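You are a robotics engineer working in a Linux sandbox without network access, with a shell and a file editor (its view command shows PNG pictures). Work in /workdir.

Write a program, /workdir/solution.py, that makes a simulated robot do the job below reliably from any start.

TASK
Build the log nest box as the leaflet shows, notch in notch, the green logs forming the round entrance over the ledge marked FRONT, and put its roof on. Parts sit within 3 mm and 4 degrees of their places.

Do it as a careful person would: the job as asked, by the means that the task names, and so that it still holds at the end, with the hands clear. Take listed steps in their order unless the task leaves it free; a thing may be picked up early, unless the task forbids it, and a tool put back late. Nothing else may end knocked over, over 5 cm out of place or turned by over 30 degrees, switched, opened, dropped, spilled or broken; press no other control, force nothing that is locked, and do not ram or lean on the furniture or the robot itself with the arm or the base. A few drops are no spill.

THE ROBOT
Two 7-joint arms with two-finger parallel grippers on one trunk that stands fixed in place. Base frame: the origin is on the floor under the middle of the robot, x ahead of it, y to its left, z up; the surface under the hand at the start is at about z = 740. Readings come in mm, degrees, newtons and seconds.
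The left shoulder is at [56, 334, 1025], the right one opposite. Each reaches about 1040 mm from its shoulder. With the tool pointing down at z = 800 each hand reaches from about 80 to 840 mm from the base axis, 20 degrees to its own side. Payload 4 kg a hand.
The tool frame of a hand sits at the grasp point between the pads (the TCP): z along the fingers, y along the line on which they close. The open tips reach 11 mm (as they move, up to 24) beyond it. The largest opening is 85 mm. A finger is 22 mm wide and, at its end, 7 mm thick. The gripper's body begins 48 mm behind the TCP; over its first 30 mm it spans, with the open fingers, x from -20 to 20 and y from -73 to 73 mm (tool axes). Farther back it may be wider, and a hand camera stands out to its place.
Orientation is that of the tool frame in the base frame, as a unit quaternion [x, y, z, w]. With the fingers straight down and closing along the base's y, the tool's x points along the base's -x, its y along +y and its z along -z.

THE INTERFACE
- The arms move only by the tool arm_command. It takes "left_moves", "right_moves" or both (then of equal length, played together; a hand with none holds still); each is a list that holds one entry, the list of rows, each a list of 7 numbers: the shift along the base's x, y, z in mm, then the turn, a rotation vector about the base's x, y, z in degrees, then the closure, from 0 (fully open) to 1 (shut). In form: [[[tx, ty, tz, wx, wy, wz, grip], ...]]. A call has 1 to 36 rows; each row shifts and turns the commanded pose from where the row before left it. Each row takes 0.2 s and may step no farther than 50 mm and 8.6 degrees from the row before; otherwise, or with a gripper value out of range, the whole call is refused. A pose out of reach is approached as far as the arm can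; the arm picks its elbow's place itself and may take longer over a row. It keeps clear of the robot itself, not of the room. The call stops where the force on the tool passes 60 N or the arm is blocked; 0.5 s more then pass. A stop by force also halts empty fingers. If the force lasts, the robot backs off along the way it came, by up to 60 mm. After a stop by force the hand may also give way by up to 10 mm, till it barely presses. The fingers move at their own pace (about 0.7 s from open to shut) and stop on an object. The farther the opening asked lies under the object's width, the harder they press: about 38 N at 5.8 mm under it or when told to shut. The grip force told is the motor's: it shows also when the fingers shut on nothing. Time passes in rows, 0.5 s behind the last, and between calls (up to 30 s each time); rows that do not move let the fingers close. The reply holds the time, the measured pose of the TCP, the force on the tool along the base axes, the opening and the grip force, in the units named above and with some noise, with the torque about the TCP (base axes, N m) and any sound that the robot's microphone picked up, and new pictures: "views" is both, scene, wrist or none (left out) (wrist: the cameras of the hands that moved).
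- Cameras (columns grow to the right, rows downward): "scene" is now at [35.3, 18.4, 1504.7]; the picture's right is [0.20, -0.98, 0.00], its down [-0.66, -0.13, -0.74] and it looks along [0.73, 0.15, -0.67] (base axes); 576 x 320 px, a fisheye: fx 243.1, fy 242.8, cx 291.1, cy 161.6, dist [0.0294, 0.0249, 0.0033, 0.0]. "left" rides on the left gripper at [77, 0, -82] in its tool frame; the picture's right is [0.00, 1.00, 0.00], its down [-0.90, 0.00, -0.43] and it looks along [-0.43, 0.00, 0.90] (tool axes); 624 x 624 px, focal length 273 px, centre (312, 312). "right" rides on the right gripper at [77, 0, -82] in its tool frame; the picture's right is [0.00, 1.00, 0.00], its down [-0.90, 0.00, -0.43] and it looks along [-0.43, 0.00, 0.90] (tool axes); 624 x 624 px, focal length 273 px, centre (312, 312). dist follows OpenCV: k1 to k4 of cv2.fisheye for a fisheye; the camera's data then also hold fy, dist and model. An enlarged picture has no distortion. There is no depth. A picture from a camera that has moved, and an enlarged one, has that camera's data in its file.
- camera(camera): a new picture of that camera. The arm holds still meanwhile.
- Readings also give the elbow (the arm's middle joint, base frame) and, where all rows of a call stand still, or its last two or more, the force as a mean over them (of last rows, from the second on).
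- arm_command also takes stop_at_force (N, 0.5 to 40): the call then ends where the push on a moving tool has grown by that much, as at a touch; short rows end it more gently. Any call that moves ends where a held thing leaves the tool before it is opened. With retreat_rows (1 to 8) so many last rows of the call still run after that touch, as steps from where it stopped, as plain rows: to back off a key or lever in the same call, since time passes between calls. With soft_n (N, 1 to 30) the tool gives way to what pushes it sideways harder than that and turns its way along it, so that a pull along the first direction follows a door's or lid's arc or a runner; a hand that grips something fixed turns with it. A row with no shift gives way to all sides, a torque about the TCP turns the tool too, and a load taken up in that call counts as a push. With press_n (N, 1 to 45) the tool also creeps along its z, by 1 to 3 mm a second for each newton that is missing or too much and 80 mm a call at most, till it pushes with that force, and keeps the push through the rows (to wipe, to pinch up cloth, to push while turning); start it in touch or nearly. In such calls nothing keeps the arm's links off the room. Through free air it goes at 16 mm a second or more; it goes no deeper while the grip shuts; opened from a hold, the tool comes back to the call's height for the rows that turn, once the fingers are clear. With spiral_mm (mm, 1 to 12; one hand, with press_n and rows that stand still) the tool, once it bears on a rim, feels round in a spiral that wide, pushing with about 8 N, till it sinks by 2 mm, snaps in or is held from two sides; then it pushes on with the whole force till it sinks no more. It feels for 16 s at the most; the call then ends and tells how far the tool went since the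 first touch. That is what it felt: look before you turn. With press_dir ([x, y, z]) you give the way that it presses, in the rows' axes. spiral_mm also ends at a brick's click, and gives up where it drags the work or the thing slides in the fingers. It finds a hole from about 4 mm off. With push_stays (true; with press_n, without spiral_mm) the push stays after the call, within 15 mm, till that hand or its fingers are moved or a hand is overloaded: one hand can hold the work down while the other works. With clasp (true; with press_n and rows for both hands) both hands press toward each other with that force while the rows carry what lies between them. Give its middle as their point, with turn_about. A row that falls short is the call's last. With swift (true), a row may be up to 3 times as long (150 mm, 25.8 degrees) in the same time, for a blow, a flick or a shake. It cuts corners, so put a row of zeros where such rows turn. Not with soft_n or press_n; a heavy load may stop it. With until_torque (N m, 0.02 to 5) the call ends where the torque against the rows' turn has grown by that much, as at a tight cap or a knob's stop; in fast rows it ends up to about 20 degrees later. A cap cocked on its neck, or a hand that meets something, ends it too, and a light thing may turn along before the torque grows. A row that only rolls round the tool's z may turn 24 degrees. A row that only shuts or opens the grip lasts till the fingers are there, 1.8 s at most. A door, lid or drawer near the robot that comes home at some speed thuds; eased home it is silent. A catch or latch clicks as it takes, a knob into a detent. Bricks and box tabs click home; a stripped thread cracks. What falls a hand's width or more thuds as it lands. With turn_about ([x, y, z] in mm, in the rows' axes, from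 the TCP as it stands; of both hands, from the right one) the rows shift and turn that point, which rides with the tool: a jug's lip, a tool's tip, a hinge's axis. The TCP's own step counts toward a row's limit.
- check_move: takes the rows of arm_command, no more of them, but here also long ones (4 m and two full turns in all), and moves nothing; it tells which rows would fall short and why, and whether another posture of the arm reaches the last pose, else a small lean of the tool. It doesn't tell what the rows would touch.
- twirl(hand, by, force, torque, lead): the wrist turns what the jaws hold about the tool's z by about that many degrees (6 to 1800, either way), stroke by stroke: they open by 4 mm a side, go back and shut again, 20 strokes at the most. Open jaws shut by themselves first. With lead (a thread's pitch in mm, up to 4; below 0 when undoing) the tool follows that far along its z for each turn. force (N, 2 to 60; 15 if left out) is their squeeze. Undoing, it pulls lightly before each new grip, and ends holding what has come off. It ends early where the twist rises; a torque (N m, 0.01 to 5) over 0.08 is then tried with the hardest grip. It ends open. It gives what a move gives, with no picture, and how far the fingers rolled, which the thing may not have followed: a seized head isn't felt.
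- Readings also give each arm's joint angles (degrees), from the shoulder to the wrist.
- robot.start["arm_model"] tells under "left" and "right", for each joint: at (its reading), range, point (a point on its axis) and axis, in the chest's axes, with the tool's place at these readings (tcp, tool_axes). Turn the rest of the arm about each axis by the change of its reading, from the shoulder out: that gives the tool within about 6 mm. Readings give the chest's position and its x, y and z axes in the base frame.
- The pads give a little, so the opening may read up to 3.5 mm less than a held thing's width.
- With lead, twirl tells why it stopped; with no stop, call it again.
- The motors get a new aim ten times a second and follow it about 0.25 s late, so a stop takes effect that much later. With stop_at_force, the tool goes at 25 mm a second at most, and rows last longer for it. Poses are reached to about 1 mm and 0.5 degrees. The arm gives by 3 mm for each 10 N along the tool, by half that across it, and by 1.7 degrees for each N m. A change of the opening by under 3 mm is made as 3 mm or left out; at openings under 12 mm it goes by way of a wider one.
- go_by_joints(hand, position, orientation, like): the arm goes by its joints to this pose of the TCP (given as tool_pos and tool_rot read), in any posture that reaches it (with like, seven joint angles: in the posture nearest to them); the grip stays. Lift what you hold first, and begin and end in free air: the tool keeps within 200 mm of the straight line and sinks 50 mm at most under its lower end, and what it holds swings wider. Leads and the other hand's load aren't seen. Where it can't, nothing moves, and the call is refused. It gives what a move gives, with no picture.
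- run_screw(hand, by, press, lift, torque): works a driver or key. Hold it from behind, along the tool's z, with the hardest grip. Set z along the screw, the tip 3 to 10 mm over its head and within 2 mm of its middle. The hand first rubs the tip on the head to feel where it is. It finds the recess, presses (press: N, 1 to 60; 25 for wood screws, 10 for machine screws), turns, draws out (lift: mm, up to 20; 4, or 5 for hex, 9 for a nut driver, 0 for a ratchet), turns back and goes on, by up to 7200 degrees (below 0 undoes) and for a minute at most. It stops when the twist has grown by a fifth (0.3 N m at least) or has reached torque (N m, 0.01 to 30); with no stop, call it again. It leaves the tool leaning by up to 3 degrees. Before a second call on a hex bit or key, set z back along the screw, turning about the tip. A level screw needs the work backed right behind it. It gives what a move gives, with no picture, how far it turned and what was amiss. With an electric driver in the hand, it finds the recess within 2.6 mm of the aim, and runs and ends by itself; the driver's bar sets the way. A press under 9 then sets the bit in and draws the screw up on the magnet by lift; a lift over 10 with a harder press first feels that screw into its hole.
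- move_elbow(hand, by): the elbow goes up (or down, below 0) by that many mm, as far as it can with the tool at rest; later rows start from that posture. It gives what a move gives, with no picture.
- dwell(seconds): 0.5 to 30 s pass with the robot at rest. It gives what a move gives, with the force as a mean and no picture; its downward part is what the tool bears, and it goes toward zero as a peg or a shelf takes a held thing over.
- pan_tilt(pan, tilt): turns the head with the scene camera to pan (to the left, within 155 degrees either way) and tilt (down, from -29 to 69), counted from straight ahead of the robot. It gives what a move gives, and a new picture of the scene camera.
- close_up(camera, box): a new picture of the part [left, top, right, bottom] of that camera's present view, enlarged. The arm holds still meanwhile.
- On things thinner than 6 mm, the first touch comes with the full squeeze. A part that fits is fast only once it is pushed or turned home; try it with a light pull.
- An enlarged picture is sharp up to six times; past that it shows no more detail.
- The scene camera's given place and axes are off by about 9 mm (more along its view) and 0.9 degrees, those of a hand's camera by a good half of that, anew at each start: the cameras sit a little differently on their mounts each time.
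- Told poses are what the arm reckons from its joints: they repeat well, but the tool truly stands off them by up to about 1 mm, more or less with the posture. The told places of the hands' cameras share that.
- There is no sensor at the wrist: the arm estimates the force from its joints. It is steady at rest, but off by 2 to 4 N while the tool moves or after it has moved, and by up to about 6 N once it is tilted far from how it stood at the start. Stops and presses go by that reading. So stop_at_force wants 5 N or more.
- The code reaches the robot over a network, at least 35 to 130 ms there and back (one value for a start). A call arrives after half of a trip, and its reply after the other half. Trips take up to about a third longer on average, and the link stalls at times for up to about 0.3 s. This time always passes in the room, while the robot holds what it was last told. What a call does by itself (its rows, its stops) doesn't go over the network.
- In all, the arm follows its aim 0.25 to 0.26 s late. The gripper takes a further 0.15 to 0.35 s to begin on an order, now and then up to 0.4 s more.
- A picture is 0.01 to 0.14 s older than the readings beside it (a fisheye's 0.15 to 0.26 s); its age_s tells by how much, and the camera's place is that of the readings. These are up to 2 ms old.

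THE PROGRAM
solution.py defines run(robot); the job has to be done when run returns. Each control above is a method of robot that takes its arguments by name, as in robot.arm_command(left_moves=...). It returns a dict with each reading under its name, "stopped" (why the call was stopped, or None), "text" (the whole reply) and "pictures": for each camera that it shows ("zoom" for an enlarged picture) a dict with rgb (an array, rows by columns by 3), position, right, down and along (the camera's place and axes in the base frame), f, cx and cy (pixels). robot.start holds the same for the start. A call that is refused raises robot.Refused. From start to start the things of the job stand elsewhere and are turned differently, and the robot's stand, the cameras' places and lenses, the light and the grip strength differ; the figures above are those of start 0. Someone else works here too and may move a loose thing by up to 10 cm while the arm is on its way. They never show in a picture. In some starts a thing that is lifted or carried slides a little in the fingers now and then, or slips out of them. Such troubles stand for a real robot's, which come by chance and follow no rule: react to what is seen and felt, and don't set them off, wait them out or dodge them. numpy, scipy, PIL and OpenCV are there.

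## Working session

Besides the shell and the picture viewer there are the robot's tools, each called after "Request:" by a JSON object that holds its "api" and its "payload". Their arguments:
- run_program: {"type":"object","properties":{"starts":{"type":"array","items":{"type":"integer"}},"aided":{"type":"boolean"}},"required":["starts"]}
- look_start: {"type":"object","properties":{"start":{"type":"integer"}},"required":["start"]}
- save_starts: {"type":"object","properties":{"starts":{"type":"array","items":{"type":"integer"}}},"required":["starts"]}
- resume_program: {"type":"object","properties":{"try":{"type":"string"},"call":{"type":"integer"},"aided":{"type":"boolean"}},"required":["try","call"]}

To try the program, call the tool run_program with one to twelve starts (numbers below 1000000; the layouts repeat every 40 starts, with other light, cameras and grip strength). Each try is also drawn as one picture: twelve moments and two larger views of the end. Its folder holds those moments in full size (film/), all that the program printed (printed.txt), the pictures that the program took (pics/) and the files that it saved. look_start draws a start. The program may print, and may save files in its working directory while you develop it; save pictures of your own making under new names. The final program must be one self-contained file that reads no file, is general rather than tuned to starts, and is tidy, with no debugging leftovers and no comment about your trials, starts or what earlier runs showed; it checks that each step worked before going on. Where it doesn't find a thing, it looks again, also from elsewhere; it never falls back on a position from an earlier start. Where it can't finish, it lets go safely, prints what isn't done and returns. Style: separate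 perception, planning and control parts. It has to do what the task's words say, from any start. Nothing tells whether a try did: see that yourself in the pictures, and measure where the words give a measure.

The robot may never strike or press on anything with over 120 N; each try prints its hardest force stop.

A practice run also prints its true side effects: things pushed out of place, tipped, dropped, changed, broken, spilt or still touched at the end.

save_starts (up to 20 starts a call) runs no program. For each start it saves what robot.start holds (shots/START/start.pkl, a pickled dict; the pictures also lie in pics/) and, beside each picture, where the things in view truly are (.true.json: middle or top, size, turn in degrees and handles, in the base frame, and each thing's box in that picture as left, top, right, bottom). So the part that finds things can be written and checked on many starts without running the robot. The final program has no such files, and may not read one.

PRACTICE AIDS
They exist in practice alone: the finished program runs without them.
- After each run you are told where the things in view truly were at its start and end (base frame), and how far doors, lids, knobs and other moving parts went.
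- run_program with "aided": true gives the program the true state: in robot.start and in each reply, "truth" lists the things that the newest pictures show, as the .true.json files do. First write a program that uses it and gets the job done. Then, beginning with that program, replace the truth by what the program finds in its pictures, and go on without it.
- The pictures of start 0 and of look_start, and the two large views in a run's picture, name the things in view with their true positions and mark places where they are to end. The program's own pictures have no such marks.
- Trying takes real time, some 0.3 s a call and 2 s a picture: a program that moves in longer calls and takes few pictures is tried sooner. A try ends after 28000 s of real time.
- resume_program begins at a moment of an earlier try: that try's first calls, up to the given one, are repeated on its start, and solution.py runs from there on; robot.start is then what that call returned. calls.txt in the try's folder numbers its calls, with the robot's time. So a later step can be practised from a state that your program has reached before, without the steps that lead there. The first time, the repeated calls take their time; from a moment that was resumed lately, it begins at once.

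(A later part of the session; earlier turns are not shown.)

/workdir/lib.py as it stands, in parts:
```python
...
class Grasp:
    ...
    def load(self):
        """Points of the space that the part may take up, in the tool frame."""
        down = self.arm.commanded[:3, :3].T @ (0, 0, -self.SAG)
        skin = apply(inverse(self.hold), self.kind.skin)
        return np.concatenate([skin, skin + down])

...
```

```bash
cd /workdir && cat src/1_geometry.py src/2_kit.py; cat devtail.py sub.py strip.py ev2.sh
```

```text
# ======================================================================================
# Geometry
# ======================================================================================

def frame(position=(0, 0, 0), yaw=0.0, pitch=0.0, roll=0.0):
    """The pose at a position, turned about z, with its x raised by pitch, rolled about its x."""
    pose = np.eye(4)
    pose[:3, :3] = Rotation.from_euler("ZYX", [yaw, -pitch, roll], degrees=True).as_matrix()
    pose[:3, 3] = position
    return pose


def twist(vector):
    """The pose of a shift and a rotation vector, or the poses of an array of them."""
    vector = np.array(vector, float)
    pose = np.tile(np.eye(4), (*vector.shape[:-1], 1, 1))
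    pose[..., :3, :3] = Rotation.from_rotvec(vector[..., 3:], degrees=True).as_matrix()
    pose[..., :3, 3] = vector[..., :3]
    return pose


def inverse(pose):
    return np.linalg.inv(pose)


def apply(pose, points):
    """Points as a pose, or each of an array of poses, places them."""
    placed = np.asarray(points, float) @ np.swapaxes(pose[..., :3, :3], -1, -2)
    return placed + (pose[..., None, :3, 3] if pose.ndim > 2 else pose[:3, 3])


def raised(pose, by):
    return frame((0, 0, by)) @ pose


def shifted(pose, step):
    """The pose after a shift and a turn about its origin, both in base axes."""
    return frame(pose[:3, 3]) @ twist(step) @ frame(-pose[:3, 3]) @ pose


def step_between(start, end):
    """The shift and the rotation vector, in base axes, that lead from one pose to another."""
    turn = Rotation.from_matrix(end[:3, :3] @ start[:3, :3].T).as_rotvec(degrees=True)
    return np.concatenate([end[:3, 3] - start[:3, 3], turn])


def deviation(nominal, pose):
    """The shift and turn of a pose from a nominal one, in the nominal one's axes."""
    return step_between(np.eye(4), inverse(nominal) @ pose)


def distance(a, b):
    """How far two poses lie apart, seen from above."""
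    return float(np.linalg.norm(a[:2, 3] - b[:2, 3]))


def heading(pose):
    return float(np.degrees(np.arctan2(pose[1, 0], pose[0, 0])))


def wrap(angle, period=360.0):
    return (angle + period / 2) % period - period / 2


def box(xs, ys, zs):
    return np.array(list(itertools.product(xs, ys, zs)), float)


def covering(triangle, spacing):
    """Points all over a triangle."""
    a, b, c = triangle
    count = int(max(np.linalg.norm(side) for side in (a - b, b - c, c - a)) / spacing) + 1
    u, v = np.array(np.triu_indices(count + 1))[..., None] / count
    return a * u + b * (v - u) + c * (1 - v)


def thinned(rows, spacing):
    """One of the rows for each cell of a grid that they fall in."""
    return rows[np.unique(np.round(rows / spacing), axis=0, return_index=True)[1]]


class Solid:
    """A union of convex pieces, each given by its corners."""

    def __init__(self, pieces):
        self.pieces = [np.asarray(piece, float) for piece in pieces]
        self.hulls = [ConvexHull(piece) for piece in self.pieces]
        faces = [np.unique(hull.equations.round(5) + 0.0, axis=0) for hull in self.hulls]
        most = max(len(planes) for planes in faces)
        self.planes = np.array([np.resize(planes, (most, 4)) for planes in faces])
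        corners = np.concatenate(self.pieces)
        self.low, self.high = corners.min(axis=0), corners.max(axis=0)

    def surfaces(self, spacing):
        """For each piece, points all over its surface."""
        faces = [[covering(piece[face], spacing) for face in hull.simplices]
                 for piece, hull in zip(self.pieces, self.hulls)]
        return [np.concatenate([piece, thinned(np.concatenate(points), spacing / 1.5)])
                for piece, points in zip(self.pieces, faces)]

    def facets(self):
        """A search tree of points on the outside, and the normals there."""
        faces = [(covering(piece[face], 2.0), plane[:3]) for piece, hull in zip(self.pieces, self.hulls)
                 for face, plane in zip(hull.simplices, hull.equations)]
        rows = np.concatenate([np.hstack([points, np.broadcast_to(normal, points.shape)]) for points, normal in faces])
        rows = thinned(rows, (2, 2, 2, 0.3, 0.3, 0.3))
        rows = rows[self.distance(rows[:, :3] + 0.5 * rows[:, 3:]) > 0.3]
        return KDTree(rows[:, :3]), rows[:, 3:]

    def distance(self, points):
        """How far points lie outside the solid at least (below 0 inside)."""
        sides = np.tensordot(points, self.planes[..., :3], ([-1], [2])) + self.planes[..., 3]
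        return sides.max(axis=-1).min(axis=-1)

    def hides(self, eye, points, margin=-0.3):
        """Which points the solid, grown by margin, hides from the eye."""
        hidden = np.zeros(len(points), bool)
        rays = points - eye
        with np.errstate(divide="ignore", invalid="ignore"):
            low, high = (self.low - margin - eye) / rays, (self.high + margin - eye) / rays
            enter = np.minimum(low, high).max(axis=1)
            near = (enter < np.maximum(low, high).min(axis=1)) & (enter < 1)
            at_eye = self.planes[..., :3] @ eye + self.planes[..., 3] - margin
            rate = np.tensordot(rays[near], self.planes[..., :3], ([-1], [2]))
            crossing = -at_eye / rate
        enter = np.where(rate < 0, crossing, 0.0).max(axis=2).clip(0)
        leave = np.where(rate >= 0, crossing, 1.0).min(axis=2).clip(max=1)
        hidden[near] = (enter < leave).any(axis=1)
        return hidden


class Shape(Solid):
    """A solid with points along its edges; each has its edge's direction and its wedge."""

    def __init__(self, pieces, spacing=3.0):
        super().__init__(pieces)
        points, tangents = [], []
        for corners, hull in zip(self.pieces, self.hulls):
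            for face, neighbours in enumerate(hull.neighbors):
                for k, other in enumerate(neighbours):
                    if other < face or hull.equations[face, :3] @ hull.equations[other, :3] > 0.9999:
                        continue
                    a, b = corners[np.delete(hull.simplices[face], k)]
                    length = np.linalg.norm(b - a)
                    if length < 4.0:
                        continue
                    count = int(round(length / (spacing if length > 25 else spacing / 2)))
                    points.extend(a + (b - a) * (np.arange(count)[:, None] + 1) / (count + 1))
                    tangents.extend([(b - a) / length] * count)
        points, first = np.unique(np.round(points, 3), axis=0, return_index=True)
        tangents = np.array(tangents)[first]
        u = np.cross(tangents, [0.31, 0.52, 0.80])
        u /= np.linalg.norm(u, axis=1, keepdims=True)
        v = np.cross(tangents, u)
        angles = np.linspace(0, 2 * np.pi, 120, endpoint=False)
        inward, share = np.zeros_like(points), np.zeros(len(points))
        for angle in angles:
            way = np.cos(angle) * u + np.sin(angle) * v
            inside = self.distance(points + 0.3 * way) < 1e-3
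            inward += way * inside[:, None]
            share += inside / len(angles)
        real = (np.abs(share - 0.5) > 0.012) & (share < 0.9) & (share > 0.05)
        self.points, self.tangents = points[real], tangents[real]
        self.inward = inward[real] / np.linalg.norm(inward[real], axis=1, keepdims=True)
        self.half_angle = share[real] * np.pi


def carved(section, stations):
    """Convex pieces of a bar along x with a (y, z) section, cut to (x, bottom, top) stations."""
    def cut(x, bottom, top):
        levels = [bottom, top] + [z for _, z in section if bottom < z < top]
        widths = np.interp(levels, [z for _, z in section], [y for y, _ in section])
        return [(x, side * y, z) for y, z in zip(widths, levels) for side in (-1, 1)]

    whole = [(-x, bottom, top) for x, bottom, top in stations[::-1] if x > 0] + list(stations)
    return [cut(*a) + cut(*b) for a, b in zip(whole, whole[1:]) if b[0] > a[0]]


# ======================================================================================
# The kit, the leaflet's plan and the gripper
# ======================================================================================

TABLE_Z = 740.0
NOTCH = 58.0            # from a log's middle to the middle of a notch
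COURSE = 16.25          # the rise from one course to the next
SILL_Z = 16.2           # the axis of the base's two sills above the table
SLOPE = 0.625           # of the gables and the roof
GABLE_TOP = 55.5
LOG_SECTION = [(7.2, -16), (9.1, -12), (10, -7), (10, 7), (9.1, 12), (7.2, 16)]
NOTCH_PROFILE = [(NOTCH - 12.6, 0), (NOTCH - 10.6, 2.5), (NOTCH - 10.6, 7.9), (NOTCH + 10.6, 7.9),
                 (NOTCH + 10.6, 2.5), (NOTCH + 12.6, 0), (82.5, 0)]


def log_pieces(hollow=()):
    """A log about its middle; hollow is the (x, z) outline of a cut in the middle of its top."""
    return carved(LOG_SECTION, [(x, -16, z) for x, z in hollow]
                  + [(x, depth - 16, 16 - depth) for x, depth in NOTCH_PROFILE])


def gable_pieces():
    return carved([(10, -16), (10, 60)],
                  [(x, depth - 16, GABLE_TOP - SLOPE * x) for x, depth in [(0, 0)] + NOTCH_PROFILE])


def roof_pieces():
    """The roof about the point under its middle that is level with its eaves."""
    slabs = [[(x, side * y, SLOPE * (100 - y) + z) for x in (-95, 95) for y in (0, 100) for z in (0, 10)]
             for side in (-1, 1)]
    return slabs + [box((-97.3, 97.3), (-10.7, 10.7), (65.6, 88))]


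def base_pieces():
    """The base about the foot of the box's axis; its x runs from the FRONT ledge to the back."""
    sill = carved(LOG_SECTION, [(x, -2.5, 16 - depth) for x, depth in NOTCH_PROFILE])
    cleats = [box((-21.5, 21.5), (side * 85, side * 101), (0, 12)) for side in (-1, 1)]
    cleats += [box(xs, (-21.5, 21.5), (0, 12)) for xs in ((-128, -112), (85, 101))]
    body = [box((-111.7, 84.6), (-84.6, 84.6), (0, 15.5))]
    return body + [np.add(piece, (0, y, SILL_Z)) for piece in sill for y in (-NOTCH, NOTCH)], cleats


class Kind:
    """A kind of part with a certain face up, and how the fingers take it from above."""

    def __init__(self, stock, pieces, bulk=None, width=20.0, tip_z=-9.0, offsets=(0, -14, 14, -27, 27),
                 awkward=(), drop_in=16.0, two_way=True):
        self.stock = stock          # what the part is, however it lies
        self.green = stock in ("green log", "roof")
        self.shape = Shape(pieces)
        self.bulk = Solid(bulk or [np.concatenate(pieces)])     # a simple solid round it, to keep clear of
        self.skin = np.concatenate(self.bulk.surfaces(7.0))
        grid = box(*(np.arange(low + 2, high, (high - low) / 24) for low, high in zip(self.shape.low, self.shape.high)))
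        around = [self.shape.distance(grid + step) < 0.01 for step in np.vstack([2 * np.eye(3), -2 * np.eye(3)])]
        self.core = grid[np.all(around, axis=0)]                # points well inside it
        self.width = width          # the opening that the gripper reads on it
        self.openings = [min(width + room, 85.0) for room in (16, 11, 7, 4.5)]
        self.elbow_room = 0.7 * self.shape.high[2] + 14     # it may hinder the fingers at parts nearer than this
        self.tip_z = tip_z          # how low on it the fingertips come
        self.offsets = offsets      # where along it the fingers take it
        self.awkward = awkward      # (offset, tip_z) of holds for when those are blocked
        self.drop_in = drop_in      # how far it sinks into what carries it
        self.two_way = two_way      # whether it is the same with its ends swapped
        self.turns = []             # (kind, its pose in this one's frame) after a quarter turn about its length

    def on_side(self, **holding):
        """The kind of this part when it has fallen on its side."""
        lay = frame(roll=90) @ frame((0, 0, -(self.shape.low[2] + self.shape.high[2]) / 2))
        flat = Kind(self.stock, [apply(lay, piece) for piece in self.shape.pieces], tip_z=-6.5,
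                    width=self.shape.high[2] - self.shape.low[2], **holding)
        flat.turns_into(self, lay)
        return flat

    def turns_into(self, other, pose):
        self.turns.append((other, pose))
        other.turns.append((self, inverse(pose)))


def make_base():
    pieces, cleats = base_pieces()
    sills = [np.concatenate(pieces[1 + k::2]) for k in (0, 1)]
    return Kind("base", pieces, [pieces[0], *sills, *cleats])


ENTRANCE_PIECES = log_pieces([(0, 2), (7.5, 4), (13, 9.5), (15, 16)])
LOG_HOLDS = ((-73, -9), (73, -9), (-24, 5), (24, 5))
FLAT_HOLDS = ((-74, -6.5), (74, -6.5))
BASE = make_base()
WALL = Kind("wall log", log_pieces(), awkward=LOG_HOLDS)
HOLE_UP = Kind("green log", ENTRANCE_PIECES, offsets=(-24, 24), awkward=LOG_HOLDS)
HOLE_DOWN = Kind("green log", [np.multiply(piece, (1, 1, -1)) for piece in ENTRANCE_PIECES], offsets=(-24, 24),
                 awkward=LOG_HOLDS)
GABLE = Kind("gable", gable_pieces(), tip_z=10.0, awkward=((-44, -5), (44, -5), (0, 30)))
ROOF = Kind("roof", roof_pieces(), [np.concatenate(roof_pieces()[:2]), roof_pieces()[2]], width=22.0, tip_z=70.0,
            offsets=(0, -12, 12), drop_in=62.0)
WALL_FLAT = WALL.on_side(offsets=(0, -30, 30), awkward=FLAT_HOLDS)
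GREEN_FLAT = HOLE_UP.on_side(offsets=(-30, 30), awkward=FLAT_HOLDS, two_way=False)
GABLE_FLAT = GABLE.on_side(offsets=(0,), two_way=False)
WALL_FLAT.turns_into(WALL, frame(roll=-90))
GREEN_FLAT.turns_into(HOLE_DOWN, frame(roll=-90))
KINDS = (WALL, HOLE_UP, HOLE_DOWN, GABLE, ROOF, WALL_FLAT, GREEN_FLAT, GABLE_FLAT)


@dataclass(eq=False)
class Part:
    kind: Kind
    pose: np.ndarray

    def at_rest(self):
        """Its pose if it lay level on the table."""
        return resting(self.kind, *self.pose[:2, 3], heading(self.pose))

    def astray(self):
        """Whether it leans or lies on something."""
        return np.abs(deviation(self.at_rest(), self.pose)).max() > 0.5

    def lies_at(self, pose):
        """Whether it has this pose, either way round, as near as views can tell."""
        return any((np.abs(deviation(stance, self.pose)) < (3, 3, 2.5, 8, 1.6, 3)).all()
                   for stance in stances(self.kind, pose))

    def righted(self):
        """The same part as the kind that it lies nearest to."""
        ways = [self]
        for _ in range(2):
            ways += [Part(kind, pose @ turn) for way in ways for pose in stances(way.kind, way.pose)
                     for kind, turn in way.kind.turns]
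        return max(ways, key=lambda way: way.pose[2, 2])


def resting(kind, x, y, yaw):
    """The pose of a part that rests on the table."""
    return frame((x, y, TABLE_Z - kind.shape.low[2]), yaw)


def stances(kind, pose, leans=(0,)):
    """A part's pose each way round that it is alike, with each lean about the floor of its notches."""
    seat = frame((0, 0, -8.5))
    return np.array([pose @ frame(yaw=yaw) @ seat @ frame(roll=lean) @ inverse(seat)
                     for yaw in ((0, 180) if kind.two_way else (0,)) for lean in leans])


@dataclass(frozen=True, eq=False)
class Slot:
    """A part's place in the base's frame, and the leaflet's step that fills it."""
    name: str
    kind: Kind
    pose: np.ndarray
    step: int


def leaflet():
    slots = []
    for course in range(1, 10):
        z = SILL_Z + COURSE * course
        if course % 2:
            places = {"back": frame((NOTCH, 0, z), 90), "front": frame((-NOTCH, 0, z), 90)}
        else:
            places = {"left": frame((0, NOTCH, z)), "right": frame((0, -NOTCH, z))}
        for side, pose in places.items():
            kind = GABLE if course == 9 else {("front", 5): HOLE_UP, ("front", 7): HOLE_DOWN}.get((side, course), WALL)
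            slots.append(Slot(f"step {course + 1}, {side} {kind.stock}", kind, pose, course + 1))
    roof_z = SILL_Z + 9 * COURSE + GABLE_TOP - SLOPE * 100 + 0.5
    return slots + [Slot("step 11, roof", ROOF, frame((0, 0, roof_z)), 11)]


def finger_reach(opening):
    """How far the fingertips stand beyond the TCP."""
    return float(np.interp(opening, [0, 20, 40, 60, 85], [24.3, 24.0, 22.3, 18.8, 11.0]))


def gripper_pieces(opening):
    """The fingers, their links and the gripper's body, in the tool frame."""
    inner, tip = opening / 2, finger_reach(opening)
    pieces = [box((-38, 38), (-45, 45), (-200, -92)), box((-18, 18), (-45, 45), (-92, -46))]
    for side in (-1, 1):
        pieces.append(box((-11, 11), (side * inner, side * (inner + 6.7)), (tip - 38, tip)))
        pieces.append(box((-8, 8), (side * (inner + 6.7), side * (inner + 13.3)), (tip - 38, tip - 5)))
        pieces.append(np.concatenate([box((-15, 15), (side * inner, side * (inner + 16)), (tip - 38,)),
                                      box((-15, 15), (side * (inner + 32),), (tip - 45,)),
                                      box((-20, 20), (side * 8, side * 73), (-64, -80))]))
    return pieces


HAND_FITTINGS = [box((62, 102), (-24, 24), (-120, -80)), box((-58, -35), (-24, 24), (-127, -83))]
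WRIST = box((-46, 46), (-46, 46), (-360, -200))


@functools.cache
def hand_skin(opening):
    """Points all over the hand and the wrist, in the tool frame."""
    pieces = gripper_pieces(opening)
    return np.concatenate(Solid(pieces[2:]).surfaces(6.0) + Solid(pieces[:2] + HAND_FITTINGS).surfaces(12.0)
                          + Solid([WRIST]).surfaces(25.0))





# ---- development recorder (not part of the final program)
import pickle, base64, resource, time
_run = run
_STATE = None
_STATES = []
class _Rec:
    def __init__(s, r):
        s._r = r; s.start = dict(_STATE['start'], **r.start) if _STATE else r.start
        s.Refused = r.Refused; s.log = [('start', {}, s._strip(s.start))]
    def _strip(s, r):
        d = {k: v for k, v in r.items() if k not in ('pictures', 'text')}
        d['pictures'] = {c: {k: v for k, v in p.items() if k != 'rgb'} for c, p in r.get('pictures', {}).items()}
        return d
    def __getattr__(s, name):
        f = getattr(s._r, name)
        def call(**kw):
            r = f(**kw); s.log.append((name, kw, s._strip(r))); return r
        return call
def _state(b, rec):
    return dict(call=len(rec.log) - 1, start=rec.log[0][2], cal={h: (a.mount_error, a.tint) for h, a in b.arms.items()}, off={h: list(a.off_centre) for h, a in b.arms.items()}, bases={h: inverse(a.correction) @ b.built[0].pose for h, a in b.arms.items()},
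                top=b.planner.top.pieces, built=len(b.built), loose=[(KINDS.index(p.kind), p.pose.copy()) for p in b.loose],
                out=[a.hand for a in b.out], closure={h: a.closure for h, a in b.arms.items()})
def _restore(b, st):
    for h, (m, t) in st['cal'].items(): b.arms[h].mount_error, b.arms[h].tint = m, t
    for h, a in b.arms.items():
        a.correction = st['bases']['left'] @ inverse(st['bases'][h]); a.commanded = a.pose
    for h, o in st.get('off', {}).items(): b.arms[h].off_centre = list(o)
    b.planner = Planner({h: a.reach for h, a in b.arms.items()}, Part(BASE, st['bases']['left']), Solid(st['top']))
    b.built = b.planner.finished[:st['built']]
    b.loose = [Part(KINDS[k], p) for k, p in st['loose']]
    b.out = [b.arms[h] for h in st['out']]
    for h, c in st.get('closure', {}).items(): b.arms[h].closure = c
def run(robot):
    global trace, _REC, _STATE
    if _STATES: _STATE = min(_STATES, key=lambda s: np.abs(np.r_[robot.start['left_tool_pos'], robot.start['right_tool_pos']] - s['where']).max())
    _REC = rec = _Rec(robot); out = open('trace.txt', 'w'); np.set_printoptions(suppress=True, linewidth=200)
    states = []
    def trace(*words):
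        print(len(rec.log) - 1, *[np.round(w, 1) if isinstance(w, np.ndarray) else round(float(w), 2) if isinstance(w, (float, np.floating)) else w for w in words], file=out, flush=True)
    init = Builder.__init__
    def remember(self, *a):
        init(self, *a); rec.builder = self
    Builder.__init__ = remember
    def dumping(cls, name):
        f = getattr(cls, name)
        def g(self, *a, **k):
            states.append(dict(_state(rec.builder, rec), at=name, args=[x for x in a if isinstance(x, np.ndarray)])); return f(self, *a, **k)
        setattr(cls, name, g)
    dumping(Planner, 'next_step'); dumping(Builder, 'recover'); dumping(Builder, 'search')
    if _STATE:
        def bearings(self):
            _restore(self, _STATE)
            if _STATE['at'] == 'recover': self.recover()
            if _STATE['at'] == 'search': self.search(*_STATE['args'])
        Builder.get_bearings = bearings
    try:
        _run(rec)
    finally:
        trace('END', resource.getrusage(resource.RUSAGE_SELF).ru_maxrss // 1000, 'MB', round(time.process_time()), 's cpu')
        pickle.dump(rec.log, open('log.pkl', 'wb')); pickle.dump(states, open('states.pkl', 'wb'))
import glob
def _f(f): return glob.glob(f'/workdir/src/{str(f)[0]}_*.py')[0]
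def sub(f,a,b):
    f=_f(f);t=open(f).read(); assert t.count(a)==1,(f,a,t.count(a)); open(f,'w').write(t.replace(a,b))
def between(f,a,b,new):
    f=_f(f);t=open(f).read(); i=t.index(a); j=t.index(b,i) if b else len(t); open(f,'w').write(t[:i]+new+t[j:])
import re
t=open('lib.py').read()
t=''.join(l for l in t.splitlines(True) if not l.rstrip().endswith('# dev'))
t=re.sub(r'\n{4,}','\n\n\n',t).rstrip()+'\n'
open('solution.py','w').write(t)
print('lines',t.count('\n'),'long',[i+1 for i,l in enumerate(t.splitlines()) if len(l)>120])
# compact events: sh ev2.sh DIR [from] [to]
awk -v a=${2:-0} -v b=${3:-99999} '$1>=a && $1<=b' runs/$1/trace.txt | grep -E "FORCED|found [a-zA-Z]|strays|PUSH|pushed|NO GRIP|NO STEP|STOPPED (stopped|[^f])|IN ITS|NOT SEEN|clue|END|PUT|relay|TURN|${4:-XXXX}" | sed -E 's/ +/ /g; s/\[ /[/g; s/\. / /g; s/\.\]/]/g; s/stopped in row//; s/; the commanded.*//' | cut -c1-${5:-135}
```

```bash
cd /workdir && cat t52.py t53.py; ls runs | tail -20; ls shots | wc -l; python3 - <<'E'
import pickle,glob,numpy as np
np.set_printoptions(suppress=True,linewidth=200)
for f in sorted(glob.glob('shots/*/start.pkl'),key=lambda s:int(s.split('/')[1])):
    s=pickle.load(open(f,'rb'))
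    for h in('left','right'):
        j=np.array(s[h+'_joint angles'])
        if j[1]<8 or abs(j[[0,2,4]]).max()>75: print(f,h,j,s[h+'_tool_pos'],s[h+'_elbow'])
print(s['arm_model']['left'])
E
```

```text
import sys,pickle,numpy as np,lib as S
np.set_printoptions(suppress=True,precision=0,linewidth=220)
L=pickle.load(open(f'runs/{sys.argv[1]}/log.pkl','rb'))
R={h:S.Reach(L[0][2],h) for h in ('left','right')}
for i in range(int(sys.argv[2]),int(sys.argv[3])+1):
    n,kw,r=L[i]
    for h in ('left','right'):
        if h+'_moves' in kw:
            rows=np.array(kw[h+'_moves'][0]);p0=np.array(L[i-1][2][h+'_tool_pos'])
            T=S.frame(r[h+'_tool_pos']);T[:3,:3]=S.Rotation.from_quat(r[h+'_tool_rot']).as_matrix()
            print(i,h,len(rows),'sum',rows[:,:6].sum(0),'went',np.array(r[h+'_tool_pos'])-p0,'at',T[:3,3],R[h].angles(T),'post',np.array(R[h].posture(T)),'j',np.array(r[h+'_joint angles']),'elb',np.array(r[h+'_elbow']),r['stopped'])
print([k for k in L[5][2]]); print(L[0][2]['arm_model']['left']['range'])
import sys,glob,pickle,numpy as np,lib as S
np.set_printoptions(suppress=True,precision=0,linewidth=220)
for d in sorted(glob.glob('runs/01[256]_*')+glob.glob('runs/02*_*')):
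    try: L=pickle.load(open(d+'/log.pkl','rb'))
    except Exception: continue
    s=d[5:]
    for h in ('left','right'):
        J=np.array([e[2][h+'_joint angles'] for e in L]);E=np.array([e[2][h+'_elbow'] for e in L])
        rng=np.array(L[0][2]['arm_model'][h]['range'])
        m=np.minimum(J-rng[:,0],rng[:,1]-J)
        short=[]
        for i in range(1,len(L)):
            n,kw,r=L[i]
            if h+'_moves' in kw and not r['stopped'] and 'press_n' not in kw:
                g=np.array(kw[h+'_moves'][0])[:,:3].sum(0)-(np.array(r[h+'_tool_pos'])-L[i-1][2][h+'_tool_pos'])
                if np.linalg.norm(g)>14: short.append(i)
        s+=f" | {h[0]} j0 {J[0][:3]} j2min {J[:,1].min():.0f} neg {np.mean(J[:,1]<0):.2f} marg {m.min():.0f}(j{np.unravel_index(m.argmin(),m.shape)[1]+1}) elbz {E[:,2].min():.0f} short {short[:3]}"
    print(s)
016_start59
017_start42
018_start47
019_start52
020_start81
020_start82
020_start84
020_start86
020_start88
020_start91
020_start93
020_start95
021_start80
021_start83
021_start85
021_start87
021_start89
021_start90
021_start92
021_start94
60
shots/3/start.pkl right [-37.5  31.1 -76.3  82.4  30.2  89.5 143.1] [470.1, -274.2, 1079.7] [222.1, -467.0, 1388.0]
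shots/7/start.pkl right [123.3 -41.5  78.   95.   40.7  94.1 134.2] [434.8, -326.3, 1061.4] [219.1, -553.0, 1343.9]
shots/10/start.pkl right [-37.7  33.6 -78.5  84.8  32.8  88.  140. ] [471.3, -271.3, 1062.3] [233.0, -477.7, 1379.1]
shots/13/start.pkl left [ -44.2    5.3    1.3   94.1   -0.1   80.8 -134.5] [306.3, 577.0, 1083.2] [84.0, 361.0, 1443.9]
shots/14/start.pkl right [-48.1  36.2 -88.5  90.5  36.2  88.7 139. ] [447.6, -308.6, 1055.4] [214.0, -519.0, 1367.9]
shots/120/start.pkl left [141.4 -45.7  83.8  86.6  45.8  96.8 126.6] [481.1, 253.8, 1055.7] [298.9, 506.0, 1323.1]
shots/122/start.pkl left [ -44.9    5.     0.9   93.3   -0.2   81.6 -134.2] [305.0, 578.2, 1089.1] [82.1, 360.1, 1444.0]
shots/125/start.pkl right [-44.2  37.5 -86.1  91.   37.5  86.8 136.7] [457.0, -293.9, 1039.2] [231.9, -513.9, 1361.9]
shots/129/start.pkl right [-41.2  36.9 -83.5  89.5  36.7  86.4 136.8] [464.1, -282.7, 1040.5] [237.9, -501.0, 1365.0]
shots/134/start.pkl right [-47.4  37.2 -88.4  91.5  37.2  87.8 137.6] [449.5, -305.8, 1046.4] [220.2, -522.0, 1364.1]
shots/137/start.pkl right [-39.6  31.1 -78.1  83.1  30.4  89.8 143.2] [465.5, -280.5, 1081.0] [217.1, -473.1, 1387.9]
shots/163/start.pkl left [ -28.4    4.9   13.    94.2   -1.1   81.1 -138.5] [327.2, 553.2, 1085.3] [90.0, 352.9, 1444.1]
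shots/169/start.pkl left [ -30.8    4.9    9.8   93.7   -0.9   81.4 -139.3] [329.3, 551.1, 1087.4] [89.1, 354.0, 1444.0]
shots/173/start.pkl left [ -40.8    4.6    5.1   93.5   -0.4   81.8 -133.9] [304.2, 575.9, 1090.2] [82.8, 357.0, 1444.0]
shots/174/start.pkl left [ -27.6    5.7   11.5   98.5   -1.2   76.  -140.6] [335.1, 543.0, 1057.4] [95.0, 354.9, 1442.9]
{'at': [1.53, 32.64, -38.03, 71.63, 19.59, 82.08, 142.37], 'range': [[-175.0, 175.0], [-126.0, 126.0], [-175.0, 175.0], [2.0, 145.0], [-175.0, 175.0], [-117.0, 117.0], [-175.0, 175.0]], 'point': [[60.0, 330.0, -128.4], [60.1, 335.4, 0.0], [173.8, 338.7, 177.2], [283.8, 330.8, 356.4], [443.6, 199.6, 329.8], [526.5, 135.2, 315.2], [526.4, 135.1, 147.7]], 'axis': [[0.0, 0.0, -1.0], [0.0267, 0.9996, 0.0], [0.5392, -0.0144, 0.842], [0.5396, 0.7736, -0.3323], [0.7836, -0.6058, -0.1379], [0.6117, 0.7911, -0.0002], [-0.0001, -0.0001, -1.0]], 'slides': [False, False, False, False, False, False, False], 'tcp': [526.4, 135.1, 5.7], 'tool_axes': [[-1.0, 0.0013, 0.0001], [0.0013, 1.0, -0.0001], [-0.0001, -0.0001, -1.0]]}
```

```bash
cd /workdir && python3 t53.py 2>&1 | cut -c1-230 | tail -32; python3 t52.py 021_start80 1 8 | cut -c1-260
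```

```text
015_start0 | l j0 [-48.  25.  -0.] j2min 14 neg 0.00 marg 20(j4) elbz 1154 short [] | r j0 [  2.  21. -37.] j2min 14 neg 0.00 marg 23(j4) elbz 1144 short []
015_start41 | l j0 [ -7.  26. -38.] j2min 14 neg 0.00 marg 24(j6) elbz 1082 short [] | r j0 [ -4.  32. -41.] j2min 14 neg 0.00 marg 7(j6) elbz 1067 short []
015_start43 | l j0 [-28.  41. -73.] j2min 14 neg 0.00 marg 14(j6) elbz 1049 short [] | r j0 [-17.  32. -55.] j2min 14 neg 0.00 marg 25(j2) elbz 948 short []
015_start45 | l j0 [  6.  35. -32.] j2min 14 neg 0.00 marg 27(j6) elbz 1179 short [] | r j0 [-39.  37. -81.] j2min 17 neg 0.00 marg 24(j4) elbz 957 short []
015_start50 | l j0 [-10.  28. -38.] j2min 14 neg 0.00 marg 21(j6) elbz 987 short [] | r j0 [-25.  31. -57.] j2min 15 neg 0.00 marg 15(j6) elbz 1102 short []
015_start54 | l j0 [ 14.  22. -24.] j2min 14 neg 0.00 marg 22(j6) elbz 1140 short [] | r j0 [-45.  38. -87.] j2min 18 neg 0.00 marg 16(j4) elbz 1077 short []
015_start56 | l j0 [23. 33. 48.] j2min 14 neg 0.00 marg 21(j7) elbz 1098 short [] | r j0 [  9.  24. -33.] j2min 14 neg 0.00 marg 26(j6) elbz 1149 short []
015_start57 | l j0 [ 13.  22. -25.] j2min 13 neg 0.00 marg 20(j4) elbz 1120 short [] | r j0 [-37.  38. -80.] j2min 17 neg 0.00 marg 18(j6) elbz 1065 short []
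016_start42 | l j0 [-45.   5.   1.] j2min 5 neg 0.00 marg 24(j4) elbz 1031 short [] | r j0 [-12.  30. -49.] j2min 14 neg 0.00 marg 19(j6) elbz 1035 short [315, 318, 322]
016_start44 | l j0 [-29.  27. -59.] j2min 14 neg 0.00 marg 12(j6) elbz 990 short [250] | r j0 [-20.  31. -56.] j2min 14 neg 0.00 marg 33(j7) elbz 1124 short []
016_start46 | l j0 [  9.  18. -26.] j2min 14 neg 0.00 marg 19(j6) elbz 1075 short [] | r j0 [-25.  33. -64.] j2min 15 neg 0.00 marg 11(j6) elbz 1069 short []
016_start47 | l j0 [-19.  23.  21.] j2min 14 neg 0.00 marg 20(j6) elbz 967 short [] | r j0 [-32.  33. -58.] j2min 11 neg 0.00 marg 16(j6) elbz 1054 short []
016_start49 | l j0 [  4.  34. -35.] j2min 13 neg 0.00 marg 18(j6) elbz 1122 short [] | r j0 [-37.  36. -79.] j2min 13 neg 0.00 marg 18(j6) elbz 1082 short []
016_start52 | l j0 [ -3.  33. -40.] j2min 14 neg 0.00 marg 20(j4) elbz 1129 short [] | r j0 [-38.  38. -81.] j2min 14 neg 0.00 marg 0(j4) elbz 1068 short []
016_start58 | l j0 [-32.   5.   9.] j2min 5 neg 0.00 marg 14(j6) elbz 1066 short [43] | r j0 [-20.  32. -56.] j2min 14 neg 0.00 marg 11(j6) elbz 1072 short []
016_start59 | l j0 [-12.  29. -42.] j2min 14 neg 0.00 marg 19(j4) elbz 1076 short [] | r j0 [-35.  33. -73.] j2min 13 neg 0.00 marg 16(j6) elbz 1086 short []
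020_start81 | l j0 [-35.  28. -67.] j2min 14 neg 0.00 marg 26(j6) elbz 1154 short [] | r j0 [ -6.  33. -44.] j2min 14 neg 0.00 marg 26(j6) elbz 1108 short []
020_start82 | l j0 [-45.   5.   1.] j2min 5 neg 0.00 marg 22(j4) elbz 1071 short [] | r j0 [-28.  31. -68.] j2min 16 neg 0.00 marg 29(j6) elbz 1169 short []
020_start84 | l j0 [-17.  25. -42.] j2min 14 neg 0.00 marg 14(j6) elbz 1113 short [] | r j0 [  1.  21. -38.] j2min 14 neg 0.00 marg 26(j4) elbz 1151 short []
020_start86 | l j0 [ 11.  20. -26.] j2min 14 neg 0.00 marg 28(j6) elbz 1138 short [] | r j0 [-30.  34. -53.] j2min 14 neg 0.00 marg 18(j7) elbz 1092 short []
020_start88 | l j0 [-16.  33. -52.] j2min 14 neg 0.00 marg 15(j6) elbz 1065 short [] | r j0 [-24.  29. -57.] j2min 14 neg 0.00 marg 19(j6) elbz 1084 short []
020_start91 | l j0 [-32.  38. -58.] j2min 14 neg 0.00 marg 22(j7) elbz 1126 short [] | r j0 [-11.  32. -49.] j2min 14 neg 0.00 marg 28(j4) elbz 1117 short []
020_start93 | l j0 [ -5.  21. -26.] j2min 14 neg 0.00 marg 16(j7) elbz 1123 short [] | r j0 [-18.  29. -53.] j2min 14 neg 0.00 marg 15(j6) elbz 1021 short []
020_start95 | l j0 [-38.  36. -69.] j2min 14 neg 0.00 marg 28(j6) elbz 1157 short [] | r j0 [ -2.  20. -41.] j2min 14 neg 0.00 marg 32(j4) elbz 1137 short []
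021_start80 | l j0 [137. -44.  80.] j2min -94 neg 1.00 marg -1(j1) elbz 1000 short [8, 11, 12] | r j0 [ -0.  33. -38.] j2min 14 neg 0.00 marg 33(j7) elbz 1145 short []
021_start83 | l j0 [ -1.  32. -38.] j2min 13 neg 0.00 marg 29(j4) elbz 1091 short [] | r j0 [-13.  30. -49.] j2min 14 neg 0.00 marg 23(j4) elbz 944 short []
021_start85 | l j0 [  6.  33. -32.] j2min 14 neg 0.00 marg 32(j7) elbz 1178 short [] | r j0 [-36.  39. -67.] j2min 16 neg 0.00 marg 22(j4) elbz 944 short []
021_start87 | l j0 [ 20.  27. -22.] j2min 13 neg 0.00 marg 30(j4) elbz 1049 short [] | r j0 [25. 36. 53.] j2min 14 neg 0.00 marg 18(j4) elbz 1060 short []
021_start89 | l j0 [ -6.  22. -29.] j2min 14 neg 0.00 marg 18(j7) elbz 1116 short [] | r j0 [-25.  33. -66.] j2min 15 neg 0.00 marg 17(j6) elbz 1105 short []
021_start90 | l j0 [ -7.  27. -39.] j2min 14 neg 0.00 marg 20(j6) elbz 986 short [] | r j0 [-34.  35. -62.] j2min 15 neg 0.00 marg 24(j6) elbz 1095 short []
021_start92 | l j0 [ -6.  32. -41.] j2min 14 neg 0.00 marg 17(j6) elbz 1136 short [] | r j0 [-33.  21. -73.] j2min 16 neg 0.00 marg 20(j4) elbz 1092 short []
021_start94 | l j0 [  7.  21. -31.] j2min 14 neg 0.00 marg 22(j6) elbz 1142 short [] | r j0 [-40.  35. -70.] j2min 16 neg 0.00 marg 15(j6) elbz 1082 short []
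1 left 27 sum [-19. 146. -48.  -0.   0. 180.] went [-21. 146. -47.] at [ 449.  420. 1031.] [ -0.  -0. 180.] post [226.  73. -13.] j [123. -20. 124.  95.  17.  74.  -2.] elb [ 146.  436. 1423.] None
2 right 27 sum [ -74. -278.   26.   -0.    0. -180.] went [ -75. -278.   25.] at [ 449. -420. 1029.] [  0.   0. 180.] post [227.  73.  13.] j [-12.  14.   2.  94.  -1.  73.  14.] elb [ 156. -356. 1434.] None
3 left 5 sum [ 78.  40. -30.   0. -15.   0.] went [ 78.  40. -30.] at [ 527.  460. 1001.] [ -0.  15. 180.] post [243.  52. -19.] j [120. -23. 126.  99.  20.  54.   1.] elb [ 154.  461. 1414.] None
4 left 8 sum [170. -60.   0.  -0.  -0.   0.] went [170. -60.  -0.] at [ 697.  400. 1000.] [  0.  15. 180.] post [110.  64.  -7.] j [150. -42. 136.  66.  31.  68. -10.] elb [ 311.  457. 1338.] None
5 left 8 sum [   0. -210.    0.   -0.   -0.   -0.] went [   0. -211.    0.] at [ 697.  189. 1001.] [  0.  15. 180.] post [98. 66. 15.] j [172. -44. 135.  62.  38.  72. -33.] elb [ 351.  353. 1328.] None
6 left 8 sum [-170.   70.    0.   -0.   -0.   -0.] went [-171.   71.    0.] at [ 526.  260. 1001.] [ -0.  15. 180.] post [258.  50.  10.] j [147. -20. 126. 102.  26.  53. -30.] elb [ 187.  394. 1421.] None
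7 left 8 sum [   1. -210.    0.   -0.    0.    0.] went [   1. -211.    0.] at [ 527.   49. 1001.] [ -0.  15. 180.] post [184.  58.  36.] j [176. -41. 110.  85.  52.  75. -70.] elb [ 330.  337. 1348.] None
8 left 23 sum [ 160.   65. -111.   11.    4. -140.] went [131.  56. -91.] at [658. 105. 910.] [-113.    3.  180.] post [ 67.  78. -94.] j [176. -70.  97.  51.  67.  96.  66.] elb [ 453.  348. 1175.] None
['stopped', 'time_s', 'left_tool_pos', 'left_tool_rot', 'left_ft_force', 'left_moment', 'left_gripper_width', 'left_finger_force', 'left_joint angles', 'left_elbow', 'right_tool_pos', 'right_tool_rot', 'right_ft_force', 'right_moment', 'right_gripper_width', '
[[-175.0, 175.0], [-126.0, 126.0], [-175.0, 175.0], [2.0, 145.0], [-175.0, 175.0], [-117.0, 117.0], [-175.0, 175.0]]
```

```bash
cd /workdir && grep -h -B2 -A3 "borne" runs/02[01]_*/trace.txt | grep -E "borne|check|set " | sed -E 's/ +/ /g' | cut -c1-120 | head -120; grep -c " set " runs/02[01]_*/trace.txt
```

```text
31 set True [-1. 0.7 5.8 0. -0. 0.1] [-0.3 0. 0.9]
32 borne [-0.2 1.5 5.8 0.4 -0. -0. ] [-4.7 2.6 13.3]
34 set True [-0.2 0.2 6.2 0. 0.3 -0.1] [ 0.3 0.7 -0.3]
35 borne [-0.4 0.1 5.9 0.2 0.1 -0.1] [-7. 4.1 13.9]
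37 set False [-1.1 0. -0.2 -0.2 0. 0. ] [2. 2.4 2.8]
39 check [-0.7 1. -1.3 -1.9 1.2 -0.2] 0.77
65 set True [-0.8 -0.3 5.5 0.2 0.3 -0.2] [-1. 0.8 0.2]
66 borne [-0.8 -0.1 5.4 0.2 0.3 -0.1] [-5.8 4.9 12.9]
68 set True [-0.1 0.1 7.8 -0.3 0.1 0.2] [-0.8 1.3 1. ]
69 borne [ 0. 0.1 7.7 -0. -0.6 0.4] [-6.3 4.5 14.3]
71 set False [-0.9 1.1 0. -0.1 -0.2 0.1] [1.5 1.3 2.3]
73 check [-0.5 0.4 -1.2 1.8 0.8 -0.1] 0.72
187 set False [ 0.2 -0.9 2.1 -0. -0.6 0.1] [ 0. -0.3 2.4]
188 borne [ 0.6 -1.2 1.7 -0.3 -0.9 0. ] [ 0.2 0.7 13.4]
190 check [ 0.2 -0.5 -0.3 0.1 0.1 0.2] 0.98
283 set True [-0.2 -1. 6.3 -0.1 0. 0.1] [-0.5 1.3 0.8]
284 borne [-0.2 -1.2 0.9 -0.3 -0.4 0.2] [-1.6 0.4 13.3]
286 check [-0.6 0.3 0.1 0. 0.1 0.1] 0.98
59 set True [ 0.2 -0. 4.8 -0. 0.2 -0. ] [ 1.8 -0.6 2.5]
60 borne [ 0.2 0.4 -0.2 0.2 0.1 0.1] [-2.4 0.9 12.5]
62 check [-0.7 -0.8 -0.1 -1.5 1.2 -0.1] 0.73
248 set False [-0.6 -1.3 2.1 -0.1 -0.3 -0.1] [-0.2 -2.4 4.9]
249 borne [ 0. -1.5 1. -0.3 -1.4 -0.1] [-0.4 -3.7 12.8]
251 check [ 2. -0.4 -0.2 0.2 0.1 -0.2] 0.96
51 set True [ 0.5 -0.4 4.9 0.1 -0.1 -0.2] [ 0.2 1.3 -1.4]
52 borne [ 0.5 -0.4 -0.1 0. -0.3 -0.2] [-5.2 0.9 12.7]
54 check [ 0.1 -0.1 -0.7 2.2 -0.8 -0.3] 0.73
90 set False [ 0.3 0.4 4.4 -0.1 -0. 0.3] [-0.2 2.3 6.3]
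91 borne [ 1.3 -0.2 0. 0. -0.2 -0.1] [-3.1 1.9 13.8]
93 check [ 1.3 -0.5 0.3 -3.1 -1.3 -0.2] 0.82
191 set True [-0.3 -0.9 8.4 -0.3 -0.3 -0. ] [ 0. -0.4 -0.6]
192 borne [ 0.6 -1. 8.3 -0.3 -0.3 -0. ] [-0.9 -1.6 13.6]
194 set True [ 0.3 -0.1 4.8 -0.3 -0.9 0.5] [-0.5 -1.1 -0.1]
195 borne [ 1.4 -0.3 4.9 -0.3 -3.9 0.5] [-0.6 -2.5 13.4]
197 set True [ 1.1 -0.2 6.6 -0.4 -0.2 0.2] [-0.3 -0.2 -2.1]
198 borne [ 1.1 -0.7 4.2 -1. 2.5 0.3] [-3.1 -1.1 13.5]
200 set False [-0.6 0.2 0.1 -0.1 -0.1 0.2] [-0.5 -2.8 1. ]
202 check [ 0.5 -0.2 0.3 0. -0.1 0.3] 0.67
41 set True [ 0.2 -0.1 7.3 0.1 0.2 0. ] [ 0.6 -0.9 0.2]
42 borne [ 0.8 -0.3 7.5 0. -0.2 -0. ] [-3.5 -3.5 13.6]
44 set True [ 0.9 -0.6 7.8 -0.2 -0.1 -0.1] [ 0.4 -0.6 0.1]
45 borne [ 0.9 -0.8 7.7 -0.3 -0.2 -0.1] [-2.3 -3.7 13.6]
47 set True [-0.6 -0.6 7.4 -0.1 -0.3 -0.1] [ 0.4 0.4 -0.2]
48 borne [-0.6 -0.9 7.2 -0.2 -0.4 0.2] [-3.2 -3.6 14.3]
50 set True [-0. 0.2 7.5 0.2 -0.3 0.2] [ 1.1 0. -0.3]
51 borne [ 0.4 -0.1 7.4 -0. -0.2 0.2] [-1.1 -1.6 12.7]
53 set False [ 0. 0.3 -0.4 0.1 -0.1 0. ] [0.9 0.1 1.3]
55 check [-0.9 -0.5 0.1 -0.4 -0.4 0.1] 0.69
72 set False [-23.6 48.3 41.5 -0. -0.1 0.2] [-2. -0.5 -1.7]
73 borne [-23.1 48.1 15. 0.1 0.3 0.3] [-3. 1.1 13.2]
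75 set False [-21.8 44.8 25.2 -0. 0.4 0.2] [-2. -0.6 -0.7]
76 borne [-21.5 44.5 15.4 -0. 0.1 0.2] [-4.3 1.3 13.5]
78 set False [-20.5 47.9 26. -0.5 0. 0.6] [-1.4 -0.6 -0.8]
79 borne [-20.1 47.4 15.1 -0.5 -0.2 0.6] [-3. 0.6 13.2]
81 set False [-22.1 46.1 25.9 -0.5 -0.2 0.6] [-1.5 0.4 -0.4]
82 borne [-22.2 45.9 15.7 -0.3 0. 0.6] [-3.6 1.5 13.5]
84 set False [-16.7 46.3 25.8 -0.5 0. 0.6] [-1.4 -1. -0.3]
85 borne [-16. 46.4 14.9 -0.2 -0.5 1. ] [-5. -0.3 13.4]
87 set False [-22.3 46.6 25.8 -0.5 -0.5 1. ] [-1.5 -0.7 -0.6]
88 borne [-21.7 45.6 14.7 -0.5 -0.5 1. ] [-2.1 0.7 13.1]
90 set False [-13.1 46.2 25.3 -0.7 -0.5 1.2] [-2.4 -0.9 -0.2]
91 borne [-12.8 46.2 14.9 -0.5 -0.6 1.3] [-3.2 0.8 12.9]
94 set False [ 0.4 -0.3 -1.1 0. -0.2 -0. ] [-1.5 -0.3 -0.1]
118 set False [-22.7 49. 42.4 -0.1 -0.1 -0.2] [-0.5 0.8 0.1]
119 borne [-22.2 48.7 15.7 -0. -0.1 -0.2] [-4. 2. 14.5]
121 set False [-20.7 45.8 27. -0.1 -0.1 0.3] [-1.3 0.6 -2.1]
122 borne [-20.7 45.6 15.8 -0.1 -0.1 0.3] [-3.5 2. 13.3]
124 set False [-20.3 48.7 26.6 -0.6 -0.2 0.4] [-1.1 0.3 -1.1]
125 borne [-19.8 48.3 15.7 -0.5 -0.2 0.4] [-5.3 2.1 13.2]
127 set False [-21.5 47. 27.2 -0.6 -0.2 0.9] [-1.4 -0.7 -0.3]
128 borne [-21.3 46.2 15.9 -0.6 -0.2 0.9] [-3.6 -0.1 13.1]
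130 set False [-16.1 46.8 26.1 -0.6 -0.2 0.9] [-1.4 -0.2 -1.3]
131 borne [-16. 46.1 15.6 -0.6 -0.3 0.9] [-3.2 0.2 13.4]
133 set False [-21.7 46.8 25.9 -0.6 -0.2 0.9] [-1.6 0.2 -1.7]
134 borne [-21.4 46.2 15.4 -0.5 -0.3 0.9] [-3.7 0.6 13.2]
136 set False [-12.7 46.5 25.8 -0.6 -0.2 1.3] [-1.1 -0.4 -0.7]
137 borne [-12.5 46.1 15.6 -0.3 -0.2 1.3] [-4.3 1.6 12.9]
140 set False [ 0.5 0.5 -0.1 0.1 -0.1 -0.3] [-1.2 0.2 1.5]
164 set False [-22.7 49.2 41.9 -0. -0.1 0.1] [-0.5 -0.6 -0.8]
165 borne [-22.5 48.7 15.8 0. -0. -0. ] [-4.3 0.8 13.2]
167 set False [-20.8 45.6 27. -0.1 -0.1 0.4] [-1.2 0.3 -0.9]
168 borne [-20.3 45. 15.5 -0.1 -0.1 0.4] [-4.5 0.7 14.9]
170 set False [-19.5 45.9 25.8 -0.8 -0.6 0.4] [-1.4 -0.2 1.1]
171 borne [-19.4 45.8 15.4 -0.7 -0.5 0.4] [-3.6 2.3 13.4]
173 set False [-21.1 44.6 26.3 -0.8 -0.5 0.4] [ 0. -0.8 0.2]
174 borne [-20.5 44.3 15.3 -0.7 -0.6 0.4] [-5.1 1.3 13. ]
176 set False [-15.7 44.5 26.1 -0.8 -0.6 0.4] [-2.1 -0.2 -0.9]
177 borne [-15. 44.1 15. -0.7 -0.6 0.4] [-2.9 0.9 13.8]
179 set False [-21. 44.5 26.3 -0.8 -0.6 1. ] [-2.2 -1. -0.3]
180 borne [-21.5 44.1 15.1 -0.8 -0.6 1. ] [-2.9 -0.2 12.7]
182 set False [-11.9 44.6 25.3 -0.8 -0.6 1. ] [-1.3 0.7 -0.3]
183 borne [-11.9 44.4 15.2 -0.7 -0.6 1. ] [-3.7 1.2 13.2]
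186 set False [ 0.4 -0. -0.8 -0.3 -0.3 -0.2] [-0.9 0.3 -0.8]
210 set False [-24.2 49.3 42.3 0. 0.2 -0. ] [-0.8 -0.1 -1.1]
211 borne [-23.5 49. 15.8 -0. -0.1 -0. ] [-5.5 2.3 14.1]
213 set False [-21.8 45.7 26.6 -0.3 -0.7 -0. ] [-0.8 -0.5 -0.6]
214 borne [-21.3 45.8 15.7 -0.2 -0.3 0.1] [-3.5 0.9 13.6]
216 set False [-20.5 49.1 26.4 -0.3 -0.3 0.5] [-1.8 -0.9 -0.9]
217 borne [-20.4 48.3 15.8 -0.3 -0.3 0.4] [-3.5 1. 13.2]
219 set False [-23.1 47.2 26.1 -0.3 -0.3 0.5] [-1.7 0.3 -1.6]
220 borne [-22.7 47. 15.7 -0.3 -0.3 0.5] [-2.8 -1.3 13.2]
222 set False [-16.9 47.7 26.6 -0.3 -0.5 0.5] [-0.9 -0.1 -1. ]
223 borne [-17.1 47.4 15.8 -0.2 -0.3 0.5] [-3.7 1.5 13.6]
225 set False [-23.4 47.8 25.7 -0.3 -0.3 1. ] [-1.2 0.2 -1.3]
226 borne [-22.9 46.9 15.5 -0.3 -0.5 1.1] [-3.6 1.3 12.9]
228 set False [-13.6 46.9 25.9 -0.3 -0.5 1.1] [-2.2 0. -1.3]
229 borne [-13.1 47.2 15.5 -0.2 -0.5 1.1] [-3.6 -0.8 13.6]
232 set False [ 0.1 -0.1 -0. 0.2 -0.3 -0.1] [-2.9 -0.1 2.9]
256 set False [-24.1 49.1 41.3 0. 0. 0.1] [-1.7 -0.9 -0.2]
257 borne [-23.8 48.7 16. -0.2 -0.2 0.1] [-4.9 1.1 14.3]
259 set False [-20.6 44.8 27.5 -0.6 -0.1 0.5] [ 0. 0.2 -0.9]
260 borne [-20.9 44. 15.6 -0.5 -0.4 0.5] [-5.3 1.1 14.4]
262 set False [-20. 47.3 26.6 -0.6 -0.5 0.6] [-1.6 0. -0.6]
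263 borne [-20.1 47. 15.4 -0.5 -0.2 0.5] [-4.3 0.5 13.9]
265 set False [-21.4 45.6 26.4 -0.6 -0.4 0.5] [-0.9 -0.8 -1.3]
266 borne [-21.7 45.2 15.5 -0.5 0. 0.5] [-4.1 1.6 13.7]
268 set False [-16.3 43.5 26.9 -1. -0.3 1. ] [-1.6 -0.4 0.1]
269 borne [-16.2 42.8 15.4 -0.9 -0.3 1. ] [-2.4 1.1 13.2]
271 set False [-22.1 43.5 26.4 -1. -0.3 1. ] [-0.9 -1. -0.6]
272 borne [-22.3 42.9 15.5 -1. -0.3 0.9] [-2.6 -0.9 12.6]
runs/020_start81/trace.txt:23
runs/020_start82/trace.txt:19
runs/020_start84/trace.txt:20
runs/020_start86/trace.txt:19
runs/020_start88/trace.txt:21
runs/020_start91/trace.txt:20
runs/020_start93/trace.txt:19
runs/020_start95/trace.txt:22
runs/021_start80/trace.txt:160
runs/021_start83/trace.txt:20
runs/021_start85/trace.txt:23
runs/021_start87/trace.txt:23
runs/021_start89/trace.txt:19
runs/021_start90/trace.txt:19
runs/021_start92/trace.txt:19
runs/021_start94/trace.txt:36
```

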